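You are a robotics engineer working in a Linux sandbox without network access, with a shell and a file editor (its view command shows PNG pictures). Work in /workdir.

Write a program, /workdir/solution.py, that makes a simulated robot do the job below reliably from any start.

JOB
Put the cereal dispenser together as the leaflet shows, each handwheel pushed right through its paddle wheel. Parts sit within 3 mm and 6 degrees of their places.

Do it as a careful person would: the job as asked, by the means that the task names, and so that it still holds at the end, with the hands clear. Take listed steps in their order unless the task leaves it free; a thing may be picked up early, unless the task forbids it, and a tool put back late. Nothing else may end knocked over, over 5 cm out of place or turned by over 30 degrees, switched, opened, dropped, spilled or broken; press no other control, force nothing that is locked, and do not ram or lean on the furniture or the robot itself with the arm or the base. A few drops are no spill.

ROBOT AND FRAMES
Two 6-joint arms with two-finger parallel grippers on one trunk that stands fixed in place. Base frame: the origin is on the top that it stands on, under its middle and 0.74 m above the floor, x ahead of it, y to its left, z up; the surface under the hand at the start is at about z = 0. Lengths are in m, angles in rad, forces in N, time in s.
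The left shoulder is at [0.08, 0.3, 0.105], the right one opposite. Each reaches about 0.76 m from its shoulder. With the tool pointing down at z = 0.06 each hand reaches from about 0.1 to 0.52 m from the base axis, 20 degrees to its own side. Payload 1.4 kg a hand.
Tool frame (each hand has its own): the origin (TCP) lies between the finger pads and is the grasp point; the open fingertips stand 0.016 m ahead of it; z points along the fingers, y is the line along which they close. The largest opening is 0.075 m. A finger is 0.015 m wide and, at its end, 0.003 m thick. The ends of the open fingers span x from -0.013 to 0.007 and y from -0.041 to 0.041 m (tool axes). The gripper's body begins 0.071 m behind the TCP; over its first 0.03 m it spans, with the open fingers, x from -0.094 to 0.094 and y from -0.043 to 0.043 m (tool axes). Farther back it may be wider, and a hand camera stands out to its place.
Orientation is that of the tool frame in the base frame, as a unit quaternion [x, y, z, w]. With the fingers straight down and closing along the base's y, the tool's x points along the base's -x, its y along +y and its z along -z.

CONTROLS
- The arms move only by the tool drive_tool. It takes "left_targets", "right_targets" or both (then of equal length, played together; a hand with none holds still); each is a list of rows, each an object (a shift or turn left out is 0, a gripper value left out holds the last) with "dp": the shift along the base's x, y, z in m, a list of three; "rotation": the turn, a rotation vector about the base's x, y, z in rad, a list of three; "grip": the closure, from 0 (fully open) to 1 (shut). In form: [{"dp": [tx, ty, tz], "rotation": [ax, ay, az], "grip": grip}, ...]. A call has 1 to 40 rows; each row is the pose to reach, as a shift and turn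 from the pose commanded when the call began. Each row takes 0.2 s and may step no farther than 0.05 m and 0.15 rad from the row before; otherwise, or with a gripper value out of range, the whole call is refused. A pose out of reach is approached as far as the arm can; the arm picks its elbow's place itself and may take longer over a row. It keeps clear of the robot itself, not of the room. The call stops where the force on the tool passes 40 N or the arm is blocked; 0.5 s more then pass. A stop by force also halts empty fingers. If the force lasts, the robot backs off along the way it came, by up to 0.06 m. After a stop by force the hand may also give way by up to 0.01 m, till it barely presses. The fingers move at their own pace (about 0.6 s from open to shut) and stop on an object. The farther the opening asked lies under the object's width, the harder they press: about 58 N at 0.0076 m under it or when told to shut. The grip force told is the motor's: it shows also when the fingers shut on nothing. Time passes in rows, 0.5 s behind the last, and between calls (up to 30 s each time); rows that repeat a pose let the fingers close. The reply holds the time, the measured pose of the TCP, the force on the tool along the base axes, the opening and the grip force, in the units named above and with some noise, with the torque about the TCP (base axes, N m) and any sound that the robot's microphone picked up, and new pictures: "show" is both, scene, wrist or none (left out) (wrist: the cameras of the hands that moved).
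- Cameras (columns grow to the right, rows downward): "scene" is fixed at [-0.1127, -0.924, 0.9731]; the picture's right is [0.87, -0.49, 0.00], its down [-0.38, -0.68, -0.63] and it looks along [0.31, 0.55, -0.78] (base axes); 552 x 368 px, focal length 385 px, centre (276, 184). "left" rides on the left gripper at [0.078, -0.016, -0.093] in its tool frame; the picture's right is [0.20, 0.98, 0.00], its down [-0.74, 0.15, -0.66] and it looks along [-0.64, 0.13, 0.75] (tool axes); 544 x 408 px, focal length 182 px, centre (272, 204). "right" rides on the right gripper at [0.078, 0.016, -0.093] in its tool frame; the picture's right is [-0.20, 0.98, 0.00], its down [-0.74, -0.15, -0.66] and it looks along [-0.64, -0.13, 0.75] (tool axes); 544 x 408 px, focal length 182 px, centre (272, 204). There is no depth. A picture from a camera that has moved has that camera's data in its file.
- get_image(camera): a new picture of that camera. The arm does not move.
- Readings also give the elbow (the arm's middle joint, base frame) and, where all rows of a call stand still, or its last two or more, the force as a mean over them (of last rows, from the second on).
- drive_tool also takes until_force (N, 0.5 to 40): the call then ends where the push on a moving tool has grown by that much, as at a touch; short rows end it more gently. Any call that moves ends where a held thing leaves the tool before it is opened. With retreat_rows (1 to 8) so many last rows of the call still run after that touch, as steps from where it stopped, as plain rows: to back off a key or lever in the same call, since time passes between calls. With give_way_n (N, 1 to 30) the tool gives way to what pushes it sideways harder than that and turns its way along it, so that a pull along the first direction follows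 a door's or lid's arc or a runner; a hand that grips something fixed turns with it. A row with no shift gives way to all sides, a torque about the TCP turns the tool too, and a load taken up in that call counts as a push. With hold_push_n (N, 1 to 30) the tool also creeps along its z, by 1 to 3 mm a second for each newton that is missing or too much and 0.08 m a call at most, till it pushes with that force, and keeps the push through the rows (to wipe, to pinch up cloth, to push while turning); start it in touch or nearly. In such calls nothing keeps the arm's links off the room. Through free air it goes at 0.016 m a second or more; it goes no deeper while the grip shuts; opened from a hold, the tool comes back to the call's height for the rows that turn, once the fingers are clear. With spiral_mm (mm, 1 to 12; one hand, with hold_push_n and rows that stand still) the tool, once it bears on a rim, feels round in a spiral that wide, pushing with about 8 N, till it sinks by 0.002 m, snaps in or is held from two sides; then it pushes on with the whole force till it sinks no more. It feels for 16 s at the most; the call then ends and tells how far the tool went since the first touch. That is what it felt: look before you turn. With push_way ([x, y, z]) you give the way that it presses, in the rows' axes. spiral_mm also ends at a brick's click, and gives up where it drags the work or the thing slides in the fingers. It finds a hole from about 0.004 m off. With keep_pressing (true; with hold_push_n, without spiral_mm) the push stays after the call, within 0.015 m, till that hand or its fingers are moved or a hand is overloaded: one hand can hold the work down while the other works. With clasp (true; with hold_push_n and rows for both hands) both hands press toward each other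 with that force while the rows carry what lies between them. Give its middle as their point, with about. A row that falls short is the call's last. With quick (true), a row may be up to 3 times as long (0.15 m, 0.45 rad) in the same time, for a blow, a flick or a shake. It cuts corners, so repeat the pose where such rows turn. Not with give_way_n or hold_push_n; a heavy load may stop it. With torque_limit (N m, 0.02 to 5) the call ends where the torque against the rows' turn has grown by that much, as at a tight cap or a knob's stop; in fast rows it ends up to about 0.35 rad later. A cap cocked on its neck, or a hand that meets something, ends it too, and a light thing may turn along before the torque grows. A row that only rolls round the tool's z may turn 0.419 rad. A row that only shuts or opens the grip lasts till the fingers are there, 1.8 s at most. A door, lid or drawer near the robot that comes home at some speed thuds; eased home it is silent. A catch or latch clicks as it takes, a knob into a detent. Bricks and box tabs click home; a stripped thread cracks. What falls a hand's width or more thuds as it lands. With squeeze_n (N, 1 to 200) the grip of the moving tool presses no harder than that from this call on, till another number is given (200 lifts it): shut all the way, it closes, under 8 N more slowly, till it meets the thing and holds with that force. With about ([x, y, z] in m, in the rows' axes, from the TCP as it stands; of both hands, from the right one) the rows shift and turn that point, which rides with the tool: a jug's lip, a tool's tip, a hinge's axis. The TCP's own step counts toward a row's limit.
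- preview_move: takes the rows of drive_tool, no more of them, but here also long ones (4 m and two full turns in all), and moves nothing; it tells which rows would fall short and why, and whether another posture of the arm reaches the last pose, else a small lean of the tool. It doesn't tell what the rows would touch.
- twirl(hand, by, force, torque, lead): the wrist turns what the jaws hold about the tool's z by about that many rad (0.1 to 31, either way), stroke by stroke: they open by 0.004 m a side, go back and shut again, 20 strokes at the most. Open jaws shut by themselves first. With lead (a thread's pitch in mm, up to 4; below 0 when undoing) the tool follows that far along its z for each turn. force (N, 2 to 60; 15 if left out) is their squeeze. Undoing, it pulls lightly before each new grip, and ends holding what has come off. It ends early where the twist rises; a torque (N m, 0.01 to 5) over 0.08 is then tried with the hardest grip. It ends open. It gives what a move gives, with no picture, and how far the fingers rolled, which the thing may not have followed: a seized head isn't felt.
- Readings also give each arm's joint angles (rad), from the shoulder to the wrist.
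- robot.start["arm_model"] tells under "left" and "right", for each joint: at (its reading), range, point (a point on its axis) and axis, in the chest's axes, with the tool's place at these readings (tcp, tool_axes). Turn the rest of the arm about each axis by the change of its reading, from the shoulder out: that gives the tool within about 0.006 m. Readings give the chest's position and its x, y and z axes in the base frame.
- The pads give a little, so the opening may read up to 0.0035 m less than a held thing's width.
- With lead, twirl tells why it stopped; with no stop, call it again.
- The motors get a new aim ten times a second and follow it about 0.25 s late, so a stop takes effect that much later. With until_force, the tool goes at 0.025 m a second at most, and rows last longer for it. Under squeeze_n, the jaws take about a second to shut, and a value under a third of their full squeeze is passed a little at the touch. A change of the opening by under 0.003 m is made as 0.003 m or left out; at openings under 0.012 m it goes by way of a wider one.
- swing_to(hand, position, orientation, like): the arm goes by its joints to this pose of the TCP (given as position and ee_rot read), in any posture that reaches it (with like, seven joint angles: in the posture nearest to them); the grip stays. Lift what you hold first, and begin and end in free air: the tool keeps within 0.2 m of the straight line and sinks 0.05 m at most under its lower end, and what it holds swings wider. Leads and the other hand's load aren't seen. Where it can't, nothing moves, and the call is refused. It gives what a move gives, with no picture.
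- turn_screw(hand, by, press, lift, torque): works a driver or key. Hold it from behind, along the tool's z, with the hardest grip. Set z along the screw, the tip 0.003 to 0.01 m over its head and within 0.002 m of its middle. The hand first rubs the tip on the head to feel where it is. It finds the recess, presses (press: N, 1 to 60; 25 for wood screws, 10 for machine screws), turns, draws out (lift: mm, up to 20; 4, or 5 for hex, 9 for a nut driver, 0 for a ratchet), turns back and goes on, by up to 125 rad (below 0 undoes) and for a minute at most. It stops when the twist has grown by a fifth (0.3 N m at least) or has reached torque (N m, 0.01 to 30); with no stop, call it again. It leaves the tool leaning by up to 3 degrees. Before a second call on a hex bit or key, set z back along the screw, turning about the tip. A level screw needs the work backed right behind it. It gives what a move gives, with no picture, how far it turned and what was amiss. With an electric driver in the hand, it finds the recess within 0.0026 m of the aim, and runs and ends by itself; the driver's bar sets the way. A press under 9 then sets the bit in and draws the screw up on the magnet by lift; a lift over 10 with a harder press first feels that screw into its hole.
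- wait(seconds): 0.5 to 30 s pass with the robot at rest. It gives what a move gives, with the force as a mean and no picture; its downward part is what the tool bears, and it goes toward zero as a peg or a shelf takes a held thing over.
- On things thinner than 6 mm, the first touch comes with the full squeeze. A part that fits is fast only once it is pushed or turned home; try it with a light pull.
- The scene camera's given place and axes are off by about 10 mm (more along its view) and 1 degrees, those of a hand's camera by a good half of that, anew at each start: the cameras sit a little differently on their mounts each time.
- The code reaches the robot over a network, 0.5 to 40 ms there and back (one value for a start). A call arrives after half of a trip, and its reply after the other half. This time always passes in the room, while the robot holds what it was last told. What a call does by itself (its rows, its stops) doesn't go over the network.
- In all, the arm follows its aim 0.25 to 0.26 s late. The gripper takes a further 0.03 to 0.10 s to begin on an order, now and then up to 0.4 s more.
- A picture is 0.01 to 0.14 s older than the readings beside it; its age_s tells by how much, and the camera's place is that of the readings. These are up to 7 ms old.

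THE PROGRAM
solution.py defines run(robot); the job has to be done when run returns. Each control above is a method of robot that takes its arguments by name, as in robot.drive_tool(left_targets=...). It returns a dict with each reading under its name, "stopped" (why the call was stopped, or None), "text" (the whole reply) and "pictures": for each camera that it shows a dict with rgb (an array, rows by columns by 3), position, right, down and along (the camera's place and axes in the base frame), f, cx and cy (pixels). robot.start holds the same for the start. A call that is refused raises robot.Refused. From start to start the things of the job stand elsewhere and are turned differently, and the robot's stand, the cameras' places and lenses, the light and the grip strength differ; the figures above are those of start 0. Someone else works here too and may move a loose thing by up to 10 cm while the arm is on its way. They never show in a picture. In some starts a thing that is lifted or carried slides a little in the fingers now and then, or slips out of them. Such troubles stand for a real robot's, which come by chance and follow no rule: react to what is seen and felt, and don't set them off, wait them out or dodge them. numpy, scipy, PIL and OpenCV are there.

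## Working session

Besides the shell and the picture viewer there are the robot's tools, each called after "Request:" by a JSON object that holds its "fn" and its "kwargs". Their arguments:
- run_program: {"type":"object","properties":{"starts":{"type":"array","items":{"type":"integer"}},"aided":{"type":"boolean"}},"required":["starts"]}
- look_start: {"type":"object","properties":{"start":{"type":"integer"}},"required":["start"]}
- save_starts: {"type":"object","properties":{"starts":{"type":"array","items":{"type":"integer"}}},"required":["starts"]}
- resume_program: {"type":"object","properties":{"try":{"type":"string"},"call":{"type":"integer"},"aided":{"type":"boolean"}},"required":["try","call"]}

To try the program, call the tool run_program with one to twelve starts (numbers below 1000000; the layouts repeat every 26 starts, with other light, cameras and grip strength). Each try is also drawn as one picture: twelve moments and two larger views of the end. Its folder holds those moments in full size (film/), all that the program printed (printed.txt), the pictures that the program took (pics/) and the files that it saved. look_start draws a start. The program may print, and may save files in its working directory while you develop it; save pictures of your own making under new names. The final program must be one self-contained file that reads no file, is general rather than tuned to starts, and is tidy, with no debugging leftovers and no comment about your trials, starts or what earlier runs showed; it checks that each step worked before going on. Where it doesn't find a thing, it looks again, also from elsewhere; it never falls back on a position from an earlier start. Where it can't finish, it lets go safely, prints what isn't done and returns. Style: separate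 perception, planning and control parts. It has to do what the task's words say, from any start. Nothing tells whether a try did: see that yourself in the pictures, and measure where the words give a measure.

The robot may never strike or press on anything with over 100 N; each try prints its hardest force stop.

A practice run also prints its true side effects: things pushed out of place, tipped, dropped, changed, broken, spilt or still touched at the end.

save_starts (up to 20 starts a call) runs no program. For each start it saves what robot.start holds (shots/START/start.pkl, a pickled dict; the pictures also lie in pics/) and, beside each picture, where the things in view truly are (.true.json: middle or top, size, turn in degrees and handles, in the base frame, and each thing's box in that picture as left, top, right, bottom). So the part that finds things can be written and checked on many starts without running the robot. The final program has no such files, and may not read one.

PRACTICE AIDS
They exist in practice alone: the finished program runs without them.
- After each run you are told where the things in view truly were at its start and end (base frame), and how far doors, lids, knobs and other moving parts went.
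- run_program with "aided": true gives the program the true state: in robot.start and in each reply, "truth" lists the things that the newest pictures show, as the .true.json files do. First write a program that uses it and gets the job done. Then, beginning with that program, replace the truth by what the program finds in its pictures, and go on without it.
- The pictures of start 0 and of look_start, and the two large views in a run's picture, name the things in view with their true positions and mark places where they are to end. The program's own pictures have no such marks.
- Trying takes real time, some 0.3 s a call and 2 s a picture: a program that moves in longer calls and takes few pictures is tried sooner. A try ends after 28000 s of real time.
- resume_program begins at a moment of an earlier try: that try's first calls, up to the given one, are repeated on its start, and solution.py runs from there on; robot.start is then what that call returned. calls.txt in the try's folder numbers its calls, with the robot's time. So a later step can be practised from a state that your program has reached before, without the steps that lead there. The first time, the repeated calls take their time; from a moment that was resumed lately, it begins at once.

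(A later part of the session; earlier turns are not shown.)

```bash
cd /workdir; sed -n 1,290p src/k_plan.py
```

```text
# ======================================================================================
# Planning: how to hold a part
# ======================================================================================

LEAST_GAP, LEAST_ROOM, LIFT = 5 * MM, 0.06, 0.025 * UP


class Place:
    """A pose for a part, with the way along which it comes out and the parts that it sits on or in."""

    def __init__(self, pose, way=LIFT, supports=()):
        self.pose, self.way, self.supports = pose, way, tuple(supports)


class Hold:
    """A way for a hand to hold a part at a place. The empty hand comes and goes by the shift back."""

    def __init__(self, hand, grasp, place, tool, back, cost):
        self.hand, self.grasp, self.place, self.tool, self.back, self.cost = hand, grasp, place, tool, back, cost


def reaches(world, hand, kind, place, grasps, taking):
    """The tool poses of each grasp's variants at a place (or a stack of them), and how awkward each is."""
    slants = kind.slants_at(place.pose) if taking and not place.supports else np.zeros(1)
    tips = at(z=14) @ turned(rot_x(slants)) @ at(z=-14)
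    variants = kind.symmetries[:, None] @ np.array([g.pose for g in grasps])[:, None, None] @ tips
    tools = place.pose[..., None, None, None, :, :] @ variants
    q, lifted = (joints_for(hand, pose) for pose in (tools, shifted(tools, place.way)))
    spare = np.minimum(world.tools[hand].spare(q), world.tools[hand].spare(lifted))
    costs = (np.array([g.cost for g in grasps])[:, None, None] + np.abs(slants) / (8 * DEG)
             + 2 * ramp(spare, 0.25, LEAST_ROOM) ** 2 + 0.6 * (q[..., 4] - np.pi / 2) ** 2 + 0.05 * q[..., 5] ** 2)
    for failed, gravity in world.setbacks:
        unlike = (apart(tools, failed.tool) / 0.03) ** 2 + (angle_between(tools, failed.tool) / (20 * DEG)) ** 2
        costs += (failed.hand == hand) * gravity * np.exp(-unlike)
    costs[(spare < LEAST_ROOM * min(grasps[0].margins, world.caution)) | (tools[..., 2, 2] > -0.2)] = np.inf
    return tools.reshape(tools.shape[:-4] + (-1, 4, 4)), costs.reshape(costs.shape[:-2] + (-1,))


def holds(world, hand, part, place, room, grasps, taking):
    """The best hold for each of the grasps that the hand can use at a place. The room has the part there."""
    found = {}
    if not grasps:
        return found
    tools, costs = reaches(world, hand, part.kind, place, grasps, taking)
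    openings = np.array([g.opening if taking else g.release() for g in grasps])
    top = carry(place.pose, part.kind.skin)[:, 2].max()
    for opening in set(openings):
        which, variant = np.nonzero(np.isfinite(costs) & (openings == opening)[:, None])
        if not len(which):
            continue
        tool, body = tools[which, variant], Body(world.tools[hand], room, opening)
        rise = np.maximum(top - carry(tool, [[0, 0, 0.016]])[:, :, 2], 0) + 0.012
        backs = [rise * UP, rise * tool[:, :3, 2] / np.minimum(tool[:, 2:3, 2], -0.5)]
        if part.kind.tipped(place.pose):
            backs.append(0 * rise + 0.04 * place.pose[:3, 2] + 0.015 * UP)
        for back in backs:
            q = joints_for(hand, np.stack([shifted(tool, shift) for shift in (0, back / 2, back, place.way / 2, place.way)]))
            gap = body.clearance(q.reshape(-1, 6), (part,) + place.supports).reshape(5, -1).min(0)
            spare = body.spare(q[2])
            total = costs[which, variant] + 3 * ramp(gap, 0.012, LEAST_GAP) ** 2 + ramp(spare, 0.15, 0.03)
            for k in np.flatnonzero((gap > LEAST_GAP * min(grasps[0].margins, world.caution)) & (spare > 0.03)):
                grasp = grasps[which[k]]
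                if grasp not in found or total[k] < found[grasp].cost:
                    found[grasp] = Hold(hand, grasp, place, tool[k], back[k], total[k])
    return found


# ======================================================================================
# Planning: the leaflet's steps, and what to move next
# ======================================================================================

GENTLY, FIRMLY = ((2.2, 2.5), (3.4, 2.5), (4.6, 2.5)), ((2, 4), (3.5, 5))
SHAFT_AIMS = np.array([(0, 0, 1), (2.2, 0, 1), (-2.2, 0, 1), (0, 0, 3), (4, 0, 1.5), (-4, 0, 1.5), (0, 0, -1.2)]) * MM
PUSH_OPENING, RUN_UP, STAND_OFF = 9 * MM, 14 * MM, 36 * MM


class Seat:
    """Where a part belongs on its support. It comes in against the way, engaging over the last depth of it.

    Till it is snug, the hand feels round in spirals, each with a radius and an aim beyond the seat; a part that has
    none is set between rails. The hand lets go if no more than the slack is left. A leaning tool aims ahead by the
    lead, as it sags under a load and gives way when it presses. All is in millimetres. As a part may perch on the
    rim of a shallow seat, it takes two views to tell that it sits right there.
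    """

    def __init__(self, part, support, local, way, depth, feels=GENTLY, snug=3.0, slack=4.0, lead=0.0):
        self.part, self.support, self.local = part, support, local
        self.way, self.depth, self.feels = (np.array(size) * MM for size in (way, depth, feels))
        self.snug, self.slack, self.lead = snug * MM, slack * MM, lead * MM
        self.shallow, self.sideways, self.railed = depth < 10, way[1] != 0, not feels
        self.views, self.attempts, self.sound = 1 + (self.shallow and not self.railed), 0, False
        self.play = spread((1, 1, 0.4), (0.4, 15 if "wheel" in part.name else 0.4, 0.07 / part.kind.radius))

    def taken(self):
        return self.support is None or self.part.parent is self.support.part

    def upset(self):
        """Whether the support has been pushed out of true, as a light one is by a shaft that misses its hole."""
        return self.sideways and self.support.part.belied

    def pose(self, site=None):
        """The pose as the parts under it stand now, or with the stand at another site."""
        if self.support is None:
            return self.part.pose() if site is None else site
        real = site is None and self.support.taken()
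        return (self.support.part.pose() if real else self.support.pose(site)) @ self.local

    def direction(self):
        return self.pose()[:3, :3] @ unit(self.way)

    def pose_at(self, gap):
        return shifted(self.pose(), gap * self.direction())

    def stages(self):
        """Gaps to reach in turn, past the rim and home, each with its feels and the shortfalls that are snug and enough."""
        beyond, snug, enough = np.array((4, 1.2, 3) if self.shallow else (7, 2.8, 3.5)) * MM
        return (self.depth - beyond, self.feels, snug, enough), (0.0, self.feels, self.snug, self.slack)

    def across(self, radii, angles):
        """Shifts across the way."""
        return np.stack([radii * np.cos(angles), radii * np.sin(angles)], -1) @ np.linalg.svd(self.direction()[None])[2][1:]

    def next_aim(self):
        """Where to try next: the middle now and then, else each side in turn. A shaft aims high, as its hole can only rise."""
        self.attempts += 1
        if self.sideways:
            return self.pose()[:3, :3] @ SHAFT_AIMS[(self.attempts - 1) % len(SHAFT_AIMS)]
        return self.across((self.attempts % 4 != 1) * 2.4 * MM, 2.3 * self.attempts)

    def spiral(self, middle, inner, outer):
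        """Poses that go once round a pose, ever wider and back to it; on a shallow seat they turn to and fro as well."""
        count = int(3.5 * (inner + outer) / (1.5 * MM)) + 2
        shifts = self.across(np.r_[np.linspace(inner, outer, count), outer / 2, 0], np.r_[np.linspace(0, 7, count), 7.5, 0])
        wiggles = self.shallow * 3 * DEG * np.r_[np.sin(0.9 * np.arange(count + 1)), 0]
        return shifted(middle @ turned(rot_z(wiggles)), shifts)

    def off_centre(self):
        """How far the play of the parts under it has shifted the seat sideways."""
        return (self.pose() - self.pose(self.place().supports[-1].pose()))[:3, 3] * [1, 1, 0]

    def misfit(self, gap):
        """How far the part's leading end is off its pose at that gap: across the way at most, and along it."""
        skin, along = self.part.kind.skin, self.direction()
        heights = skin @ unit(self.way)
        leading = skin[heights < heights.min() + 8 * MM]
        errors = carry(self.part.pose(), leading) - carry(self.pose_at(gap), leading)
        return norm(errors - np.outer(errors @ along, along)).max(), (np.mean(errors @ along) + np.max(errors @ along)) / 2

    def fault(self):
        """How far the part sits off its seat, as a share of what can be told from a fit; a wheel may have any spin."""
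        error = offset(self.local, self.part.local)
        error[4] *= "wheel" not in self.part.name
        error[:2] *= 0.6 if self.shallow else 1
        perched = self.misfit(0.0)[1] / (0.5 * self.depth) if self.shallow else 0.0
        return max(norm(error[:3]) / (3 * MM), norm(error[3:]) / (6 * DEG), perched)

    def place(self, site=None):
        pose, supports, seat = self.pose(site), [], self.support
        while seat:
            supports, seat = supports + [seat.part], seat.support
        return Place(pose, pose[:3, :3] @ self.way, supports)


def touching(hand, seat, tools):
    """Shifts tool poses along a handwheel's axis till the nearly shut fingers just touch its knob."""
    balls, face = gripper_balls(hand, PUSH_OPENING)[:FINGER_COUNT], KNOB_FACE * MM
    x, y, z = np.moveaxis(carry(inverse(seat.pose()) @ tools, balls[:, :3]), -1, 0)
    deepest = np.max(y + balls[:, 3], -1, where=np.hypot(x, z) < KNOB_RADIUS * MM + balls[:, 3] / 2, initial=face)
    return shifted(tools, (deepest - face)[..., None] * seat.direction())


def leaflet_seats(world):
    """The seats in the leaflet's order; the stand's x runs from its orange label to its green one."""
    def twins(name):
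        return sorted(world.named(name), key=lambda part: carry(inverse(stand.part.pose()), part.middle())[0])

    def coloured(name):
        return world.named("orange " + name) + world.named("green " + name)

    stand = Seat(world.named("stand")[0], None, at(), (0, 0, 0), 0)
    tray = Seat(world.named("tray")[0], stand, at(z=16), (0, 0, 20), 5, (), 3, 8)
    bridge = Seat(world.named("bridge")[0], stand, at(z=116), (0, 0, 29), 20)
    chutes = [Seat(part, bridge, at(x, 0, -10), (0, 0, 25), 16) for part, x in zip(twins("chute"), (-WINDOW_X, WINDOW_X))]
    paddles = [Seat(part, chute, at(z=51), (0, 0, 42), 22) for part, chute in zip(twins("paddle wheel"), chutes)]
    wheels = [Seat(part, chute, at(0, -10.3, HOLE_Z), (0, -70, 0), 61, FIRMLY, 2.8, 10)
              for part, chute in zip(coloured("handwheel"), chutes)]
    hoppers = [Seat(part, chute, at(z=60), (0, 0, 17), 6, GENTLY, 2.5, 3, 2.5) for part, chute in zip(twins("hopper"), chutes)]
    lids = [Seat(part, hopper, at(z=123), (0, 0, 16), 7, GENTLY, 2.5, 3, -2.5) for part, hopper in zip(coloured("lid"), hoppers)]
    return [tray, bridge] + chutes + paddles + wheels + hoppers + lids


class Move:
    """Taking a part and putting it on its seat or, with none, on the table, where the onward hold takes it again."""

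    def __init__(self, part, take, put, seat=None, onward=None):
        self.part, self.take, self.put, self.seat, self.onward = part, take, put, seat, onward
        self.cost = take.cost + put.cost


PARKED = {"left": posture("left", 65 * DEG, np.array(0.25), np.array(0.23), 25 * DEG),
          "right": posture("right", -95 * DEG, np.array(0.3), np.array(0.23), 25 * DEG)}
SITES = frame(np.mgrid[0.28:0.345:0.015, -0.34:-0.11:0.02, 0:1].reshape(3, -1, 1).transpose(1, 2, 0),
              rot_z(np.array([-98, -90, -82]) * DEG)).reshape(-1, 4, 4)
LOOKOUTS = np.array([  # distance from the shoulder's axis, height, pitch
    (140, 180, 15), (200, 200, 20), (280, 190, 10), (360, 190, 10), (250, 300, 40), (350, 300, 35), (280, 380, 60)]) * [MM, MM, DEG]
TABLE_SPOTS = np.mgrid[0.1:0.45:0.02, -0.8:0.38:0.02, 0:1].reshape(3, -1, 1).transpose(1, 2, 0)
UNREACHABLE, MOST_MOVES, SPACING = 12.0, 4, 0.016


def other(hand):
    return "left" if hand == "right" else "right"


def present_body(world, hand, opening=0.0):
    """An arm, with what it holds, in the room as it is now."""
    tool, idle = world.tools[hand], world.tools[other(hand)]
    room = Room(world.layout(), world.rests + arm_boxes(idle.hand, idle.joints()))
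    load = [carry(part.local, part.kind.skin) for part in world.known() if part.parent is tool]
    return Body(tool, room, max(opening, tool.opening), *load)


class Planner:
    def __init__(self, world):
        self.world, self.seats = world, leaflet_seats(world)
        self.stand = self.seats[0].support.part
        self.site = self.reviewed = None

    def open_seats(self):
        return [seat for seat in self.seats if not seat.taken()]

    def room(self, layout, hand):
        return Room(layout, self.world.rests + arm_boxes(other(hand), PARKED[other(hand)]))

    def holds(self, part, place, layout, taking, grasps=None):
        """For each hand, the best hold for each grasp."""
        return {hand: holds(self.world, hand, part, place, self.room({**layout, part: place.pose}, hand),
                            list(part.kind.grasps_at(place.pose) if grasps is None else grasps[hand]), taking) for hand in SIDES}

    def source(self, part, layout):
        """Where a part is. One that hangs in its seat has to come out by the seat's way, and the stand is not lifted."""
        if part is self.stand:
            return Place(layout[part], 0 * UP)
        for seat in self.seats:
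            place = seat.place()
            if seat.part.kind is part.kind and seat.support.taken() and apart(place.pose, layout[part]) < seat.depth + 0.02:
                return Place(layout[part], place.way, place.supports)
        return Place(layout[part])

    def present_hold(self, part):
        """How a part is held now, in the form in which holds are planned."""
        grasp = Grasp(inverse(part.local), part.grasp.width, part.grasp.opening, margins=0.4)
        hold = Hold(part.parent.hand, grasp, Place(part.pose()), part.parent.pose(), 0 * UP, 0.0)
        return {hold.hand: {grasp: hold}, other(hold.hand): {}}

    def as_held(self, move):
        """The hold at the end of a move, now that the part is in the fingers, or None if it is not possible."""
        place = move.seat.place() if move.seat else move.put.place
        puts = self.holds(move.part, place, self.world.layout(), False, self.present_hold(move.part))
        return next(iter(puts[move.put.hand].values()), None)

    def pushes(self, seat):
        """The hands and tool poses with which a seated handwheel can be pushed, the best first."""
        layout, outward, ranked = self.world.layout(), seat.direction(), []
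        tools = seat.pose() @ at(0, KNOB_FACE + 5) @ turned(Rotation.random(3000, np.random.default_rng(0)).as_matrix()) @ at(z=-10)
        tools = tools[(tools[:, :3, 2] @ outward < 0) & (tools[:, 2, 2] < -0.1)]
        for hand, tool in self.world.tools.items():
            body = Body(tool, self.room({p: pose for p, pose in layout.items() if p is not seat.part}, hand), PUSH_OPENING)
            touches = touching(hand, seat, tools)
            q = joints_for(hand, np.stack([shifted(touches, gap * outward) for gap in (0, STAND_OFF / 2, STAND_OFF)]))
            spare, gap = body.spare(q).min(0), body.clearance(q.reshape(-1, 6), seat.place().supports).reshape(3, -1).min(0)
            costs = 2 * ramp(spare, 0.25, LEAST_ROOM) ** 2 + 3 * ramp(gap, 0.025, LEAST_GAP) ** 2 + tools[:, :3, 2] @ outward + 0.05 * q[0, :, 5] ** 2
            ranked += [(costs[k], body, q[2, k], touches[k]) for k in np.flatnonzero((spare > LEAST_ROOM) & (gap > LEAST_GAP))]
        for _, body, front, touch in sorted(ranked, key=lambda entry: entry[0])[:8]:
            if Route(body, PARKED[body.hand], front).find(rounds=1) is not None:
                yield body.hand, touch

    def nudges(self, seat, lengthwise):
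        """Hands and tool paths, in a tray's axes, that push two opposite walls of it from inside, the best first."""
        layout, ranked = {p: pose for p, pose in self.world.layout().items() if p is not seat.part}, []
        turn, reach, lean = (ACROSS, 97.5, 24 * DEG) if lengthwise else (at(), 37.5, 14 * DEG)
        tips = np.array([at(0, side * reach, height, rot_x(side * lean))
                         for side, height in ((0, 36), (0, 10), (1, 9), (0, 10), (-1, 9), (0, 10), (0, 36))])
        for hand, tool in self.world.tools.items():
            body = Body(tool, self.room(layout, hand), PUSH_OPENING)
            for grasp in (g for flip in turns(rot_z, 2) for g in pinches(flip, 0, 0, 0, range(-40, 41, 10))):
                path = turn @ tips @ grasp.pose
                q = joints_for(hand, seat.pose() @ path)
                spare, gap = body.spare(q).min(), body.clearance(q, seat.place().supports).min()
```

```bash
cd /workdir; sed -n 291,540p src/k_plan.py; python3 - <<'P'
from PIL import Image
import glob
ims=[Image.open(sorted(glob.glob(f'/workdir/runs/096_start{s}/film/*.png'))[-1]).crop((20,0,620,400)) for s in (417,418,421,422)]
W=Image.new('RGB',(1200,800))
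for k,i in enumerate(ims): W.paste(i,(k%2*600,k//2*400))
W.save('/workdir/view/a.png')
P
```

```text
                if spare > LEAST_ROOM and gap > LEAST_GAP / 2:
                    cost = grasp.cost + 2 * ramp(spare, 0.25, LEAST_ROOM) ** 2 + 3 * ramp(gap, 0.012, 0) ** 2
                    ranked.append((cost + np.abs(q[0] - tool.joints()) @ LEVERS, hand, path))
        return [(hand, path) for _, hand, path in sorted(ranked, key=lambda entry: entry[0])]

    def direct(self, part, goal, layout, seat=None):
        if part.held():
            takes = self.present_hold(part)
            puts = self.holds(part, goal, layout, False, takes)
            return [Move(part, takes[hand][grasp], put, seat) for hand in SIDES for grasp, put in puts[hand].items()]
        puts = self.holds(part, goal, layout, False)
        takes = self.holds(part, self.source(part, layout), layout, True, puts)
        moves = [Move(part, take, puts[hand][grasp], seat) for hand in SIDES for grasp, take in takes[hand].items()]
        return sorted(moves, key=lambda move: move.cost)

    def layout_before(self, seat, layout, site=None):
        """How things will stand when it is this seat's turn."""
        earlier = self.seats[:self.seats.index(seat)]
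        moved = {} if site is None else {self.stand: site}
        return {**layout, **moved, **{s.part: s.pose(site) for s in earlier if site is not None or not s.taken()}}

    def spots(self, part, layout, keep_free):
        """Poses in which the part can lie on the table, and a cost for how near they are to other things.

        Parts that are left out of the layout could be cleared away, at a cost.
        """
        kind = part.kind
        lies = kind.lies[:1] + [kind.nearest_lie(part.pose())] * int(kind.tipped(part.pose()))
        step = (10 if kind.radius > 0.1 else 22.5) * DEG
        poses = np.concatenate([frame(TABLE_SPOTS, rot_z(kind.headings(lie, step))).reshape(-1, 4, 4) @ lie for lie in lies])
        fixed = [box for hand in SIDES for box in arm_boxes(hand, PARKED[hand])]
        room = Room({p: pose for p, pose in layout.items() if p is not part}, self.world.rests + fixed + keep_free)
        gaps = room.floor_gaps(carry(poses, kind.skin)).min(1)
        poses, costs = poses[gaps > SPACING], 2.5 * ramp(gaps[gaps > SPACING], 0.06, SPACING) ** 2
        for p, pose in self.world.layout().items():
            if p not in layout and p is not part:
                costs += 2 * (Room({p: pose}, []).floor_gaps(carry(poses, kind.skin)).min(1) < SPACING + 0.01)
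        return poses, costs

    def keep_free(self, part):
        """The table around the stand, where no part is to be set down; tall ones keep farther off."""
        margin = 45 if part.kind.middle[2] > 0.05 else 5
        here, site = self.stand.pose(), self.seats[0].support.pose(self.site)
        return [(here @ at(z=10), (145, 67, 10)), (site @ at(0, -margin, 10), (140 + margin, 62 + 2 * margin, 10))]

    def rough_costs(self, part, poses, partners, taking):
        """The least cost at each pose, by reach alone, of a hold together with its partner at the other end."""
        best = np.full(len(poses), np.inf)
        for hand, paired in partners.items():
            grasps = sorted(paired, key=lambda grasp: paired[grasp].cost)[:10]
            near = np.flatnonzero(norm((poses[:, :3, 3] - arm_root(hand))[:, :2]) < 0.62)
            for rows in np.array_split(near, len(near) // 200 + 1) if grasps and len(near) else []:
                costs = reaches(self.world, hand, part.kind, Place(poses[rows]), grasps, taking)[1].min(-1)
                best[rows] = np.minimum(best[rows], (costs + [paired[g].cost for g in grasps]).min(-1))
        return best

    def set_aside(self, seat, layout, keep_free=()):
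        """Moves that lay a part on the table where it can be taken to its seat from, the best first."""
        part = seat.part
        if part.times_moved >= MOST_MOVES and not part.held():
            return []
        source = Place(part.pose()) if part.held() else self.source(part, layout)
        takes = self.present_hold(part) if part.held() else self.holds(part, source, layout, True)
        later = self.layout_before(seat, layout, self.site)
        finals = self.holds(part, seat.place(self.site), later, False)
        poses, costs = self.spots(part, layout, self.keep_free(part) + list(keep_free))
        costs += 2 * apart(poses, source.pose) + 2 * apart(poses, seat.pose(self.site))
        costs[(apart(poses, source.pose) < 0.03) & (angle_between(poses, source.pose) < 15 * DEG) & (not part.held())] = np.inf
        totals = costs + self.rough_costs(part, poses, takes, False)
        totals[np.isfinite(totals)] += self.rough_costs(part, poses[np.isfinite(totals)], finals, True)
        moves = []
        for _ in range(120):
            k = np.argmin(totals) if len(totals) else None
            if k is None or totals[k] > min([move.cost + 0.3 for move in moves], default=1e9):
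                break
            totals[(apart(poses, poses[k]) < 0.03) & (angle_between(poses, poses[k]) < 12 * DEG)] += 0.5
            totals[k], spot = np.inf, Place(poses[k])
            again = self.holds(part, spot, later, True, finals)
            onward = min((Move(part, hold, finals[hand][grasp]) for hand in SIDES for grasp, hold in again[hand].items()),
                         key=lambda move: move.cost, default=None)
            for hand, puts in self.holds(part, spot, layout, False, takes).items() if onward else []:
                for grasp, put in puts.items():
                    moves.append(Move(part, takes[hand][grasp], put, onward=onward.take))
                    moves[-1].cost += onward.cost + costs[k]
        return sorted(moves, key=lambda move: move.cost)

    def lay_down(self, part):
        """Moves that only get a held part safely onto the table; if the fingers stand out below it, to just above it."""
        layout, takes = self.world.layout(), self.present_hold(part)
        poses, costs = self.spots(part, layout, [])
        costs += 3 * apart(poses, part.pose()) + self.rough_costs(part, poses, takes, False)
        for height, pose in product((0.0, 0.006, 0.014), poses[np.argsort(costs)[:40]]):
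            for hand, puts in self.holds(part, Place(shifted(pose, height * UP)), layout, False, takes).items():
                yield from (Move(part, takes[hand][grasp], put) for grasp, put in puts.items())

    def site_cost(self, site, takers, bound=np.inf):
        """How awkward the rest of the job is with the stand at this site; a part may have to change hands first."""
        total = 0.0
        for seat in self.open_seats()[::-1]:
            if total < bound:
                found = self.holds(seat.part, seat.place(site), self.layout_before(seat, {}, site), False)
                total += min([hold.cost + 6 * max(hold.cost - 1.2, 0) + 2.5 * (hand not in takers[seat])
                              for hand in SIDES for hold in found[hand].values()] + [UNREACHABLE])
        return total

    def in_the_way(self, site, layout):
        """The seats whose parts lie where the stand would pass on its way to the site."""
        sweep = Room({}, [(blend(self.stand.pose(), site, share) @ at(z=10), (140, 62, 10)) for share in (0.3, 0.65, 1.0)], fixed=False)
        return [seat for seat in self.open_seats() if seat.part in layout
                and sweep.gaps(carry(layout[seat.part], seat.part.kind.skin) * [1, 1, 0]).min() < 0.012]

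    def choose_site(self, layout):
        """Where the stand should be for the hands to work on it with ease, or None if it may as well stay."""
        here = self.stand.pose()
        takers = {seat: [hand for hand, found in self.holds(seat.part, Place(seat.part.pose()), {}, True).items() if found]
                  for seat in self.open_seats()}
        least, best = self.site_cost(here, takers) - 2.5, None
        sites = SITES[Room({}, self.world.rests).floor_gaps(carry(SITES, self.stand.kind.skin)).min(1) > 0.012]
        efforts = [20 * apart(site, here) + 6 * angle_between(site, here) + 2 * len(self.in_the_way(site, layout)) for site in sites]
        for k in np.argsort(efforts)[:60]:
            cost = efforts[k] + self.site_cost(sites[k], takers, least - efforts[k] - 1)
            if cost < least - 1:
                least, best = cost + 0.7, sites[k]
        return best

    def shift_stand(self, layout):
        """Moves that bring the stand to a handy site, or clear its way there."""
        here = self.stand.pose()
        is_at = lambda pose: pose is not None and apart(here, pose) < 0.015 and angle_between(here, pose) < 5 * DEG
        if self.stand.times_moved >= MOST_MOVES:
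            self.site = None
        elif not is_at(self.reviewed):
            self.reviewed, self.site = here, self.choose_site(layout)
        if self.site is not None and not is_at(self.site):
            blockers, slide = self.in_the_way(self.site, layout), Place(self.site, 0 * UP)
            for seat in blockers:
                yield from self.set_aside(seat, layout)[:3]
            if blockers:
                yield from self.make_way(self.set_aside(blockers[0], self.bare(blockers[0].part)))
            else:
                yield from self.direct(self.stand, slide, layout)[:4]
                yield from self.make_way(self.direct(self.stand, slide, self.bare(self.stand)))
            self.reviewed = None
        self.site = None

    def bare(self, part):
        """The layout without the loose parts but this one."""
        loose = [seat.part for seat in self.open_seats() if seat.part is not part]
        return {p: pose for p, pose in self.world.layout().items() if p not in loose}

    def hinders(self, other, move):
        """Whether a loose part keeps a move from being made."""
        layout = {**self.bare(move.part), other: other.pose()}
        gap = Room({other: other.pose()}, []).floor_gaps(carry(move.put.place.pose, move.part.kind.skin)).min()
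        return (move.onward and gap < SPACING + 0.002) or not all(
            holds(self.world, hold.hand, move.part, hold.place, self.room({**layout, move.part: hold.place.pose}, hold.hand),
                  [hold.grasp], hold is not move.put) for hold in (move.take, move.put, move.onward) if hold)

    def make_way(self, wanted):
        """Moves that clear away what hinders one of the wanted moves, the one that is least hindered first."""
        layout = self.world.layout()
        hindered = [([seat for seat in self.open_seats() if seat.part in layout and seat.part is not move.part
                      and self.hinders(seat.part, move)], move) for move in wanted[:10]]
        for seats, move in sorted(hindered, key=lambda entry: len(entry[0]) + 9 * (not entry[0]))[:3]:
            half = np.abs(move.part.kind.skin).max(0) / MM + 60
            for seat in seats:
                yield from self.set_aside(seat, layout, [(hold.place.pose, half) for hold in (move.take, move.put)])[:2]

    def will_be_blocked(self, seat, layout):
        """Whether the growing dispenser would keep the hands from a part that is needed later."""
        later = self.layout_before(seat, layout)
        if self.direct(seat.part, seat.place(), later):
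            return False
        takes = self.holds(seat.part, self.source(seat.part, layout), later, True)
        return min([hold.cost for hand in SIDES for hold in takes[hand].values()], default=UNREACHABLE) > 3.5

    def moves(self):
        """What could be moved next, the best first."""
        layout, seats = self.world.layout(), self.open_seats()
        first = seats[0]
        for seat in seats:
            if seat.part.held():
                if seat is first and self.stand.known and not seat.upset():
                    yield from (move for move in self.direct(seat.part, seat.place(), layout, seat) if move.put.cost < 5)
                yield from self.set_aside(seat, layout)[:8]
                yield from self.lay_down(seat.part)
                return
        if not (first.part.known and self.stand.known):
            return
        yield from self.shift_stand(layout)
        for seat in seats[1:]:
            if seat.part.known and self.will_be_blocked(seat, layout):
                yield from self.set_aside(seat, layout)[:3]
        direct = self.direct(first.part, first.place(), layout, first)
        yield from (move for move in direct if move.cost < 6)
        yield from sorted(self.set_aside(first, layout) + direct, key=lambda move: move.cost + 2 * (move.seat is None))[:8]
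        bare = self.bare(first.part)
        yield from self.make_way(self.direct(first.part, first.place(), bare, first))
        yield from self.make_way(self.set_aside(first, bare))

    def has_routes(self, move):
        part, tool, layout = move.part, self.world.tools[move.put.hand], self.world.layout()
        joints = lambda hold, shift: joints_for(tool.hand, shifted(hold.tool, shift))
        goal, rounds = joints(move.put, move.put.place.way), 3 if move.seat else 1
        if part.held():
            return Route(present_body(self.world, tool.hand), tool.joints(), goal).find() is not None
        empty = Body(tool, self.room(layout, tool.hand), move.take.grasp.opening)
        laden = Body(tool, self.room({p: pose for p, pose in layout.items() if p is not part}, tool.hand), move.take.grasp.width,
                     carry(inverse(move.take.tool) @ move.take.place.pose, part.kind.skin))
        return ((part is self.stand or Route(laden, joints(move.take, move.take.place.way), goal).find(rounds) is not None)
                and Route(empty, PARKED[tool.hand], joints(move.take, move.take.back)).find(rounds=1) is not None)

    def next_move(self):
        """The best move that the arms find their way for; with none at the usual margins, narrower ones are tried."""
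        for self.world.caution in (1.0, 0.45):
            for move in filter(self.has_routes, islice(self.moves(), 40)):
                return move
        return None


def showing(world, hand, poses, points):
    """How well, from 0 to 1, each of some points shows to a hand's camera past the open fingers, from each tool pose."""
    mount, balls = world.cameras[hand].local, gripper_balls(hand, WIDEST)[:FINGER_COUNT + 11]
    seen, centres = carry(inverse(poses @ mount), points), carry(inverse(mount), balls[:, :3])
    hidden = np.any(unit(seen) @ unit(centres).T > np.cos((balls[:, 3] + 6 * MM) / norm(centres)), -1)
    return ramp(unit(seen)[..., 2], 0.6, 0.85) * np.minimum(0.25 / norm(seen), 1) * ~hidden


def lookouts(world, points, weights, visited):
    """Hands and tool poses from which to look at weighted points, the best first; what has been looked at counts less."""
    ranked = []
    for hand, pose in visited:
        weights = weights * (1 - 0.8 * showing(world, hand, pose, points))
    for hand, tool in world.tools.items():
        body = Body(tool, Room(world.layout(), arm_boxes(other(hand), PARKED[other(hand)])), WIDEST)
        q = np.concatenate([posture(hand, azimuth * DEG, *LOOKOUTS.T) for azimuth in range(-110, 111, 15)])
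        q = np.concatenate([q + [0, 0, 0, 0, lean, roll] for lean, roll in ((0, 0), (0, -1.2), (0, 1.2), (-0.5, 0), (0.5, 0))])
        poses = tool_pose(hand, q[(tool.spare(q) > 0.1) & (body.clearance(q) > 0.03)])
        merits = showing(world, hand, poses, points) ** 2 @ weights
        for earlier_hand, earlier in visited:
            merits *= ramp(apart(poses @ world.cameras[hand].local, earlier @ world.cameras[earlier_hand].local), -0.02, 0.2)
        ranked += [(merit, hand, pose) for merit, pose in zip(merits, poses)]
    return sorted(ranked, key=lambda entry: -entry[0])
```

View /workdir/view/a.png

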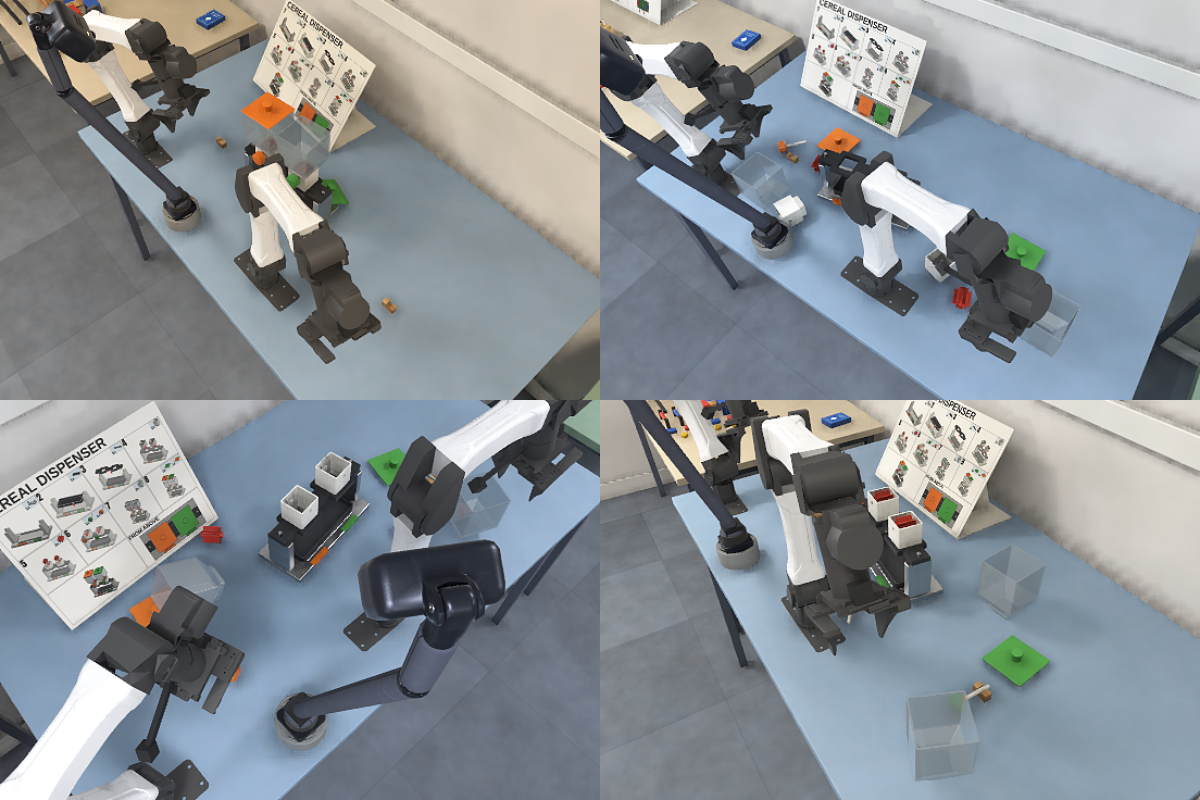

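```bash
cd /workdir; export OMP_NUM_THREADS=1 OPENBLAS_NUM_THREADS=1; cat tools/cp.py; ls runs/096_start418/cp_*; tail -40 runs/096_start418/log.txt | cut -c1-220
```

```text
exec(open('/workdir/tools/dev.py').read())
def cp(run,n):
    job=loads(open(min(glob.glob(f'/workdir/runs/{run}*/cp_{n}.pkl'),key=len),'rb').read()); return job,job.world,job.planner
runs/096_start418/cp_111.pkl
runs/096_start418/cp_134.pkl
runs/096_start418/cp_17.pkl
runs/096_start418/cp_198.pkl
runs/096_start418/cp_230.pkl
runs/096_start418/cp_244.pkl
runs/096_start418/cp_248.pkl
runs/096_start418/cp_257.pkl
runs/096_start418/cp_266.pkl
runs/096_start418/cp_38.pkl
runs/096_start418/cp_65.pkl
runs/096_start418/cp_82.pkl
runs/096_start418/cp_95.pkl
242   550  look right  !ch 0.08/210
243   550  look right  !ch 0.08/210
244   550 FOUND chute scene [99. 17. 29.] T [-166.8 -145.2   29. ] yaw 61 tilt 90 z [0.0, 0.058] bel [-0. -0. -0.] st [0.263, -0.121]
244   550  look scene  +ch 0.53/45
244   550 CHECKPOINT 
247   563  look left 
248   563 FOUND chute scene [87. 13. 33.] T [-166.8 -145.2   29. ] yaw 61 tilt 90 z [0.0, 0.058] bel [  2. -12.   4.] st [0.263, -0.121]
248   563  look scene  +ch 0.46/69
248   563 CHECKPOINT 
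250   568  look left 
253   576  look right 
256   584  look left  +ch 0.59/123
257   584 FOUND chute scene [87. 13. 33.] T [-166.8 -145.2   29. ] yaw 61 tilt 90 z [0.0, 0.058] bel [  2. -12.   4.] st [0.263, -0.121]
257   584  look scene  +ch 0.46/69
257   584 CHECKPOINT 
259   592  look left 
262   601  look right 
265   608  look left  +ch 0.57/125
266   608 FOUND chute scene [87. 13. 33.] T [-166.8 -145.2   29. ] yaw 61 tilt 90 z [0.0, 0.058] bel [  2. -12.   4.] st [0.263, -0.121]
266   608  look scene  +ch 0.46/69
266   608 CHECKPOINT 
268   616  look left 
271   624  look right 
274   632  look left  +ch 0.58/121
274   632 STOPPING the hands find no way to put the chute in
277   645  look left 
278   645  look scene 
278   645    misfit@0 0.9 -0.0 [ 0.3 -0.7 -0.3 -0.5  0.2  0.1]
278   645 END tr [ 0.8 -1.2 -0. ] yaw 0.0 tilt 0 bel 0.19
278   645 END br [ 0.8 -1.2  0. ] yaw 0.0 tilt 0 bel 0.25
278   645 END ch [-106.8 -145.2 -110. ] yaw -29.0 tilt 90 bel 9.00
278   645 END ch [ 205.1 -132.  -106. ] yaw -25.0 tilt 0 bel 9.00
278   645 END pawh [-129.2   38.4 -138. ] yaw 6.0 tilt 90 bel 9.00
278   645 END pawh [ 281.9 -186.2 -138. ] yaw 12.0 tilt 90 bel 9.00
278   645 END orha [-247.3   81.6 -140. ] yaw 42.0 tilt 90 bel 9.00
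278   645 END grha [ 366.3 -111.7 -140. ] yaw -10.0 tilt 90 bel 9.00
278   645 END ho [-201.8 -125.5 -166. ] yaw -11.0 tilt 0 bel 9.00
278   645 END ho [ 470.1 -189.9 -166. ] yaw -10.0 tilt 0 bel 9.00
278   645 END orli [-126.3  141.5 -289. ] yaw -11.0 tilt 0 bel 9.00
278   645 END grli [ 373.    -9.3 -289. ] yaw -11.0 tilt 0 bel 9.00
```

```bash
cd /workdir; cat src/j_room.py; sed -n 1,103p src/c_arm.py
```

```text
# ======================================================================================
# Planning: keeping clear of the room
# ======================================================================================

FIXTURES = [(at(0, 0, 55), (48, 48, 55)), (at(-45, 0, 250), (45, 30, 150)),
            (at(60, 300, 10), (36, 100, 10)), (at(60, -300, 10), (36, 100, 10)),
            (at(470, 100, 0, rot_y(25 * DEG)) @ at(50, 0, 150), (50, 350, 150))]
FAR_ENOUGH, FINGER_TRUST, TREMOR_ROOM, OVERHEAD = 0.06, 6 * MM, 3 * MM, 0.165
FOOT_CENTRE, FOOT_HALF = np.array([0.067, 0.3, 0]), np.array([0.029, 0.109, 0.062])
OWN_RADII = np.r_[0.047, LINK_RADII[:5] - 4 * MM]
LEVERS = np.array([0.5, 0.5, 0.4, 0.3, 0.25, 0.15])


class Room:
    """Boxes around the fixtures, the parts of a layout and the arm that rests."""

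    def __init__(self, layout, extras, fixed=True):
        boxes = [(pose, np.array(half) * MM, None) for pose, half in FIXTURES * fixed + extras]
        boxes += [(pose @ frame(centre), half, part) for part, pose in layout.items() for centre, half in part.kind.shape.boxes]
        poses, self.halves, self.owners = (np.array(column) for column in zip(*boxes))
        self.centres, self.axes = poses[:, :3, 3], poses[:, :3, :3]
        self.reach = (np.abs(self.axes) @ self.halves[..., None])[..., 0] + FAR_ENOUGH

    def gaps(self, points, trusted=()):
        """Each point's distance from the nearest box; the trusted parts count as a little farther off."""
        flat = points.reshape(-1, 3)
        near = np.all((self.centres + self.reach > flat.min(0)) & (self.centres - self.reach < flat.max(0)), 1)
        axes = self.axes[near].transpose(2, 0, 1)
        local = axes.astype(np.float32) @ flat.T.astype(np.float32) - np.sum(axes * self.centres[near], 2, np.float32)[..., None]
        outside = np.maximum(np.abs(local) - self.halves[near].T[..., None].astype(np.float32), 0)
        distances = np.sqrt(np.sum(outside * outside, 0))
        distances[[owner in trusted for owner in self.owners[near]]] += FINGER_TRUST
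        return distances.min(0, initial=1.0).reshape(points.shape[:-1])

    def floor_gaps(self, points, below=0.14, cell=4 * MM):
        """Each point's distance, as seen from above, from the boxes that begin below that height."""
        free = np.ones(np.ceil((TABLE_HIGH - TABLE_LOW) / cell).astype(int)[::-1], np.uint8)
        signs = np.stack(np.meshgrid(*3 * [(-1, 1)]), -1).reshape(-1, 3)
        for centre, axes, half in zip(self.centres, self.axes, self.halves):
            corners = centre + signs * half @ axes.T
            if corners[:, 2].min() < below:
                cv2.fillConvexPoly(free, cv2.convexHull(np.round((corners[:, :2] - TABLE_LOW) / cell).astype(np.int32)), 0)
        gaps = cv2.distanceTransform(np.pad(free[1:-1, 1:-1], 1), cv2.DIST_L2, 5) * cell
        cells = np.clip(np.round((points[..., :2] - TABLE_LOW) / cell).astype(int), 0, np.array(free.shape[::-1]) - 1)
        return gaps[cells[..., 1], cells[..., 0]]


class Body:
    """An arm in a room, with its opening and the points of what it carries, in the tool's axes."""

    def __init__(self, tool, room, opening, load=np.zeros((0, 3))):
        self.hand, self.spare, self.room, self.laden = tool.hand, tool.spare, room, len(load) > 0
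        self.misreading = tool.misreading()
        self.balls = np.concatenate([gripper_balls(tool.hand, opening), np.c_[load, np.full(len(load), 2 * MM)]])

    def own_gaps(self, q):
        """The gaps from the hand to the arm's own shoulder and links, and to both arms' feet; the robot goes by its readings for these."""
        points, axes, tool = arm_chain(self.hand, q - self.misreading)
        hand, own = carry(tool, self.balls[:, :3]), np.concatenate([points[:, 1:2], link_centres(points, axes)[:, :5]], 1)
        foot = norm(np.maximum(np.abs(np.where([0, 1, 0], np.abs(hand), hand) - FOOT_CENTRE) - FOOT_HALF, 0))
        return np.minimum((norm(hand[:, :, None] - own[:, None]) - OWN_RADII).min(2), foot) - self.balls[:, 3] - TREMOR_ROOM

    def clearance(self, q, trusted=None):
        """The least gap to the room and to the arm itself. Fingers may come near the trusted parts and the table."""
        points, axes, tool = arm_chain(self.hand, q)
        hand, radii = carry(tool, self.balls[:, :3]), self.balls[:, 3]
        fingers, rest = hand[:, :FINGER_COUNT], hand[:, FINGER_COUNT:]
        credit = 0.0 if trusted is None else FINGER_TRUST
        gaps = [np.minimum(self.room.gaps(fingers, trusted or ()), fingers[..., 2] + credit) - radii[:FINGER_COUNT],
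                np.minimum(self.room.gaps(rest), rest[..., 2]) - radii[FINGER_COUNT:],
                self.room.gaps(link_centres(points, axes)) - LINK_RADII, self.own_gaps(q)]
        return np.minimum(np.concatenate(gaps, 1).min(1), FAR_ENOUGH)


def posture(hand, azimuth, radius, height, pitch):
    """Joint angles that put the tool that far from the shoulder's axis and over the table, leaning outward."""
    pose = frame(arm_root(hand) * [1, 1, 0], rot_z(azimuth)) @ frame(np.stack([radius, 0 * radius, height], -1), rot_y(-pitch) @ FINGERS_DOWN)
    return joints_for(hand, pose)


def arm_boxes(hand, q):
    """Boxes, as (pose, half sizes in millimetres), around an arm; the robot wants much room at its links."""
    points, axes, tool = arm_chain(hand, q)
    boxes = [(frame(centre), 3 * [radius / MM + 45 - 15 * (k < 3)]) for k, (centre, radius) in enumerate(zip(link_centres(points, axes), LINK_RADII))]
    return boxes + [(frame(arm_root(hand) - 0.03 * UP), (48, 48, 78)), (tool @ at(6, 0, -115), (103, 50, 50)),
                    (tool @ at(-30, 0, -26), (45, 50, 42))]


def between(start, end, spacing):
    shares = np.linspace(0, 1, int(np.abs(end - start) @ LEVERS / spacing) + 2)
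    return start + shares[:, None] * (end - start)


def dense(path, spacing):
    return np.concatenate([between(a, b, spacing)[:-1] for a, b in zip(path, path[1:])] + [path[-1:]])


class Route:
    """Finds a way between two postures. An empty hand keeps over the height of all loose things where it can."""

    def __init__(self, body, start, goal):
        self.body, self.ends, self.climb = body, np.array([start, goal]), 0.0
        self.end_gaps, self.end_tools = body.clearance(self.ends), tool_pose(body.hand, self.ends)

    def lay_nodes(self, random):
        """Postures near each end, and travelling postures in between."""
        body, tools = self.body, self.end_tools
        nearby = [shifted(tool, height * way) for tool in tools for way in (UP, -tool[:3, 2])
                  for height in (0.015, 0.03, 0.05, 0.08, 0.11)]
        for tool in tools:
            sizes = random.uniform(0.1, 1, (130, 1))
            shifts = sizes * (0.13 * UP + 0.05 * random.normal(size=(130, 3)))
            twists = Rotation.from_rotvec(sizes * 0.25 * random.normal(size=(130, 3))).as_matrix()
            nearby += list(frame(tool[:3, 3] + shifts, twists @ tool[:3, :3]))
        radius, height, pitch = np.meshgrid(np.arange(0.13, 0.42, 0.07), np.arange(0.07, 0.45, 0.06), np.arange(0, 61, 20) * DEG)
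        levels = posture(body.hand, 0.0, radius.ravel(), height.ravel(), pitch.ravel())
        bends = random.uniform(0.1, 1, (100, 1, 1)) * 0.25 * random.normal(size=(100, 2, 6))
        nodes = [np.concatenate([joints_for(body.hand, np.array(nearby)), *(self.ends + bends)])]
        groups = [-1 - np.arange(len(nodes[0]))]
        for heading in self.ends[:, 0]:
            for roll in self.ends[:, 5]:
                nodes.append(np.c_[np.full(len(levels), heading), levels[:, 1:5], np.full(len(levels), roll)])
                groups.append(np.arange(len(levels)))
        usable = body.spare(np.concatenate(nodes)) > 0.07
        self.nodes, self.groups = np.concatenate(nodes)[usable], np.concatenate(groups)[usable]

    def slack(self, q, margin):
        """The clearance beyond the margin, which shrinks toward the two ends."""
        travel = np.abs(q[:, None] - self.ends) @ LEVERS
        gaps = self.body.clearance(q) - np.minimum((self.end_gaps - 3 * MM + 0.06 * travel).min(1), margin)
        places, ends = tool_pose(self.body.hand, q)[:, :3, 3], self.end_tools[:, :3, 3]
        lowest = (ends[:, 2] - 0.05 + self.climb * norm(places[:, None, :2] - ends[:, :2])).min(1)
        return np.minimum(gaps, places[:, 2] - np.minimum(lowest, OVERHEAD))

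    def is_straight(self, margin):
        return self.passable(*self.ends, margin)

    def passable(self, a, b, margin):
        q = between(a, b, 0.015)
        return all(len(part) == 0 or self.slack(part, margin).min() >= 0 for part in (q[2::4], q))

    def search(self, margin, patience=120):
        clear = self.slack(self.nodes, margin) >= 0
        nodes, groups = np.concatenate([self.ends, self.nodes[clear]]), np.r_[-1000, -1001, self.groups[clear]]
        places = tool_pose(self.body.hand, nodes)[:, :3, 3]
        lengths = norm((nodes[:, None] - nodes) * LEVERS) + norm(places[:, None] - places)
        linked = (np.argsort(np.argsort(lengths, 1), 1) < 12) | (groups[:, None] == groups)
        lengths, checked = (lengths + 0.01) * (linked | linked.T), set()
        for _ in range(patience):
            before = dijkstra(csr_matrix(lengths), indices=1, return_predecessors=True)[1]
            if before[0] < 0:
                break
            path = [0]
            while path[-1] != 1:
                path.append(before[path[-1]])
            failed = [(a, b) for a, b in zip(path, path[1:])
                      if (a, b) not in checked and not self.passable(nodes[a], nodes[b], margin)]
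            if not failed:
                return self.shortened(list(nodes[path]), margin)
            checked.update(zip(path, path[1:]))
            for a, b in failed:
                lengths[a, b] = lengths[b, a] = 0
        return None

    def shortened(self, path, margin):
        for k in range(len(path) - 2):
            for skip in range(len(path) - 1, k + 1, -1):
                if self.passable(path[k], path[skip], margin):
                    del path[k + 1:skip]
                    break

    def find(self, rounds=4):
        """The way with the widest margin, or None. Each further round lays other nodes and asks for a little less."""
        random = np.random.default_rng(0)
        for least in np.linspace(0.006, 0.003, rounds):
            self.lay_nodes(random)
            for self.climb, margin in ((1.4, 0.028), (0.0, 0.028), (0.0, 0.018), (0.0, 0.01), (0.0, least))[self.body.laden:]:
                path = self.ends if self.is_straight(margin) else self.search(margin)
                if path is not None:
                    return path
        return None


# ======================================================================================
# The arms' geometry
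# ======================================================================================

SIDES = {"right": 1, "left": -1}
LOWER = np.array([-2.583, -1.535, 0.035, -1.535, 0.035, -2.059])
UPPER = np.array([3.019, 2.059, 3.054, 1.535, 3.106, 2.059])
UPPER_ARM, FOREARM, WRIST_DROP = 0.264, np.array([0.245, 0.0, 0.06]), 0.074
WRIST_TO_TOOL = np.array([-0.044, 0.0, -0.1662])
FINGERS_DOWN = np.diag([-1.0, 1.0, -1.0])
WIDEST = 0.075

FINGER_BALLS = np.array([  # x, distance outside the pad, z, radius
    (3.5, 1.5, 13.5, 2.5), (-3, 1.5, 13.5, 2.5), (-9, 2, 8, 3), (3, 2.5, 3, 3.5), (-16, 3, -2, 4),
    (1, 4.5, -12, 5.5), (-25, 4.5, -12, 5.5), (-2, 8, -29, 9), (-21, 8, -29, 9), (-40, 8, -31, 9),
    (-6, 12, -54, 13), (-32, 12, -54, 13), (-58, 12, -56, 13), (-82, 12, -67, 13)]) * MM
BODY_BALLS = np.array(  # x, y toward the camera's side, z, radius
    [(x, y, -84, 16) for x in (-8, -44, -80) for y in (-33, 0, 33)]
    + [(-44, 0, -115, 33), (-44, 0, -145, 33), (5, 5, -121, 11), (32, 9, -116, 11), (58, 13, -110, 11),
       (87, 17, -103, 22)]) * MM
LINK_RADII = np.array([38, 36, 36, 44, 36, 34, 34, 34, 38, 40, 36]) * MM
FINGER_COUNT = 2 * len(FINGER_BALLS)


def arm_root(hand):
    return np.array([0.06, -0.3 * SIDES[hand], 0.105])


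def arm_chain(hand, q):
    """A point on each joint's axis, the axes, and the tool's pose."""
    s, q = SIDES[hand], np.moveaxis(q, -1, 0)
    turn = rot_z(s * q[0])
    shoulder = arm_root(hand) + 0.02 * turn[..., 0]
    elbow = shoulder + UPPER_ARM * (turn @ rot_y(q[1]))[..., 2]
    wrist = elbow + turn @ rot_y(q[1] + q[2] - np.pi / 2) @ FOREARM
    pitched = turn @ rot_y(q[1] + q[2] + q[3] - np.pi)
    knuckle = wrist - WRIST_DROP * pitched[..., 2]
    rolled = pitched @ rot_x(-s * (q[4] - np.pi / 2)) @ rot_z(-s * q[5])
    points = np.stack([shoulder - 0.02 * turn[..., 0], shoulder, elbow, wrist, knuckle, knuckle], -2)
    axes = np.stack([s * turn[..., 2]] + 3 * [turn[..., 1]] + [-s * pitched[..., 0], -s * rolled[..., 2]], -2)
    return points, axes, frame(knuckle + rolled @ WRIST_TO_TOOL, rolled @ FINGERS_DOWN)


def tool_pose(hand, q):
    return arm_chain(hand, q)[2]


def jacobian(hand, q, pose):
    """The twist of a pose that rides on the tool, in its own axes, for a turn of each joint."""
    points, axes, _ = arm_chain(hand, q)
    return np.r_[(np.cross(axes, pose[:3, 3] - points) @ pose[:3, :3]).T, (axes @ pose[:3, :3]).T]


def joints_for(hand, pose):
    """Joint angles for a tool pose, with the elbow up; the elbow is straight beyond the arm's length."""
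    s, rolled = SIDES[hand], pose[..., :3, :3] @ FINGERS_DOWN
    x, y, z = np.moveaxis(pose[..., :3, 3] - rolled @ WRIST_TO_TOOL - arm_root(hand), -1, 0)
    heading = np.arctan2(y, x)
    local = rot_z(-heading) @ rolled
    lean = np.arcsin(np.clip(-local[..., 1, 2], -1, 1))
    pitch, roll = np.arctan2(local[..., 0, 2], local[..., 2, 2]), np.arctan2(local[..., 1, 0], local[..., 1, 1])
    out, up = np.hypot(x, y) - 0.02 + WRIST_DROP * np.sin(pitch), z + WRIST_DROP * np.cos(pitch)
    forearm = norm(FOREARM)
    cosine = np.clip((out ** 2 + up ** 2 - UPPER_ARM ** 2 - forearm ** 2) / (2 * UPPER_ARM * forearm), -1, 1)
    bend = np.arccos(cosine)
    shoulder = np.arctan2(out, up) - np.arctan2(forearm * np.sin(bend), UPPER_ARM + forearm * cosine)
    elbow = bend + np.arctan2(FOREARM[2], FOREARM[0])
    return np.stack([s * heading, shoulder, elbow, pitch + np.pi - shoulder - elbow, np.pi / 2 - s * lean, -s * roll], -1)


def joint_room(q):
    """How far the joints are from their stops, the elbow from being straight and the wrist from locking."""
    stops = np.minimum(q - LOWER, UPPER - q).min(-1)
    forearm = q[..., 1] + q[..., 2]
    knuckle = (0.02 + UPPER_ARM * np.sin(q[..., 1]) + FOREARM[0] * np.sin(forearm) - FOREARM[2] * np.cos(forearm)
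               + WRIST_DROP * np.sin(forearm + q[..., 3]))
    return np.min([stops, (q[..., 2] - 0.72) / 2, (1.2 - np.abs(q[..., 4] - np.pi / 2)) / 2, 3.5 * (knuckle - 0.04)], 0)


def gripper_balls(hand, opening):
    """Balls (x, y, z, radius) that fill the fingers, then the gripper's body and camera."""
    finger = FINGER_BALLS + [0, opening / 2, 0, 0]
    return np.concatenate([finger, finger * [1, -1, 1, 1], BODY_BALLS * [1, SIDES[hand], 1, 1]])


def link_centres(points, axes):
    """Centres of the balls that fill the upper arm, the forearm and the wrist."""
    shoulder, elbow, wrist, knuckle = (points[..., k, :] for k in (1, 2, 3, 4))
    across = unit(np.cross(wrist - elbow, axes[..., 2, :]))
    crook = elbow + 0.23 * (wrist - elbow) + 0.055 * across
    ahead = np.cross(axes[..., 3, :], unit(wrist - knuckle))
    centres = [shoulder + share * (elbow - shoulder) for share in (0.3, 0.53, 0.76, 1.0)]
    centres += [crook + share * (wrist - crook) for share in (0.0, 0.25, 0.5, 0.75, 1.0)]
    return np.stack(centres + [knuckle, knuckle + 0.06 * ahead], -2)


def arm_balls(hand, q, opening):
    points, axes, tool = arm_chain(hand, q)
    gripper = gripper_balls(hand, opening)
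    centres = np.concatenate([carry(tool, gripper[:, :3]), link_centres(points, axes)], -2)
    return centres, np.r_[gripper[:, 3], LINK_RADII]
```

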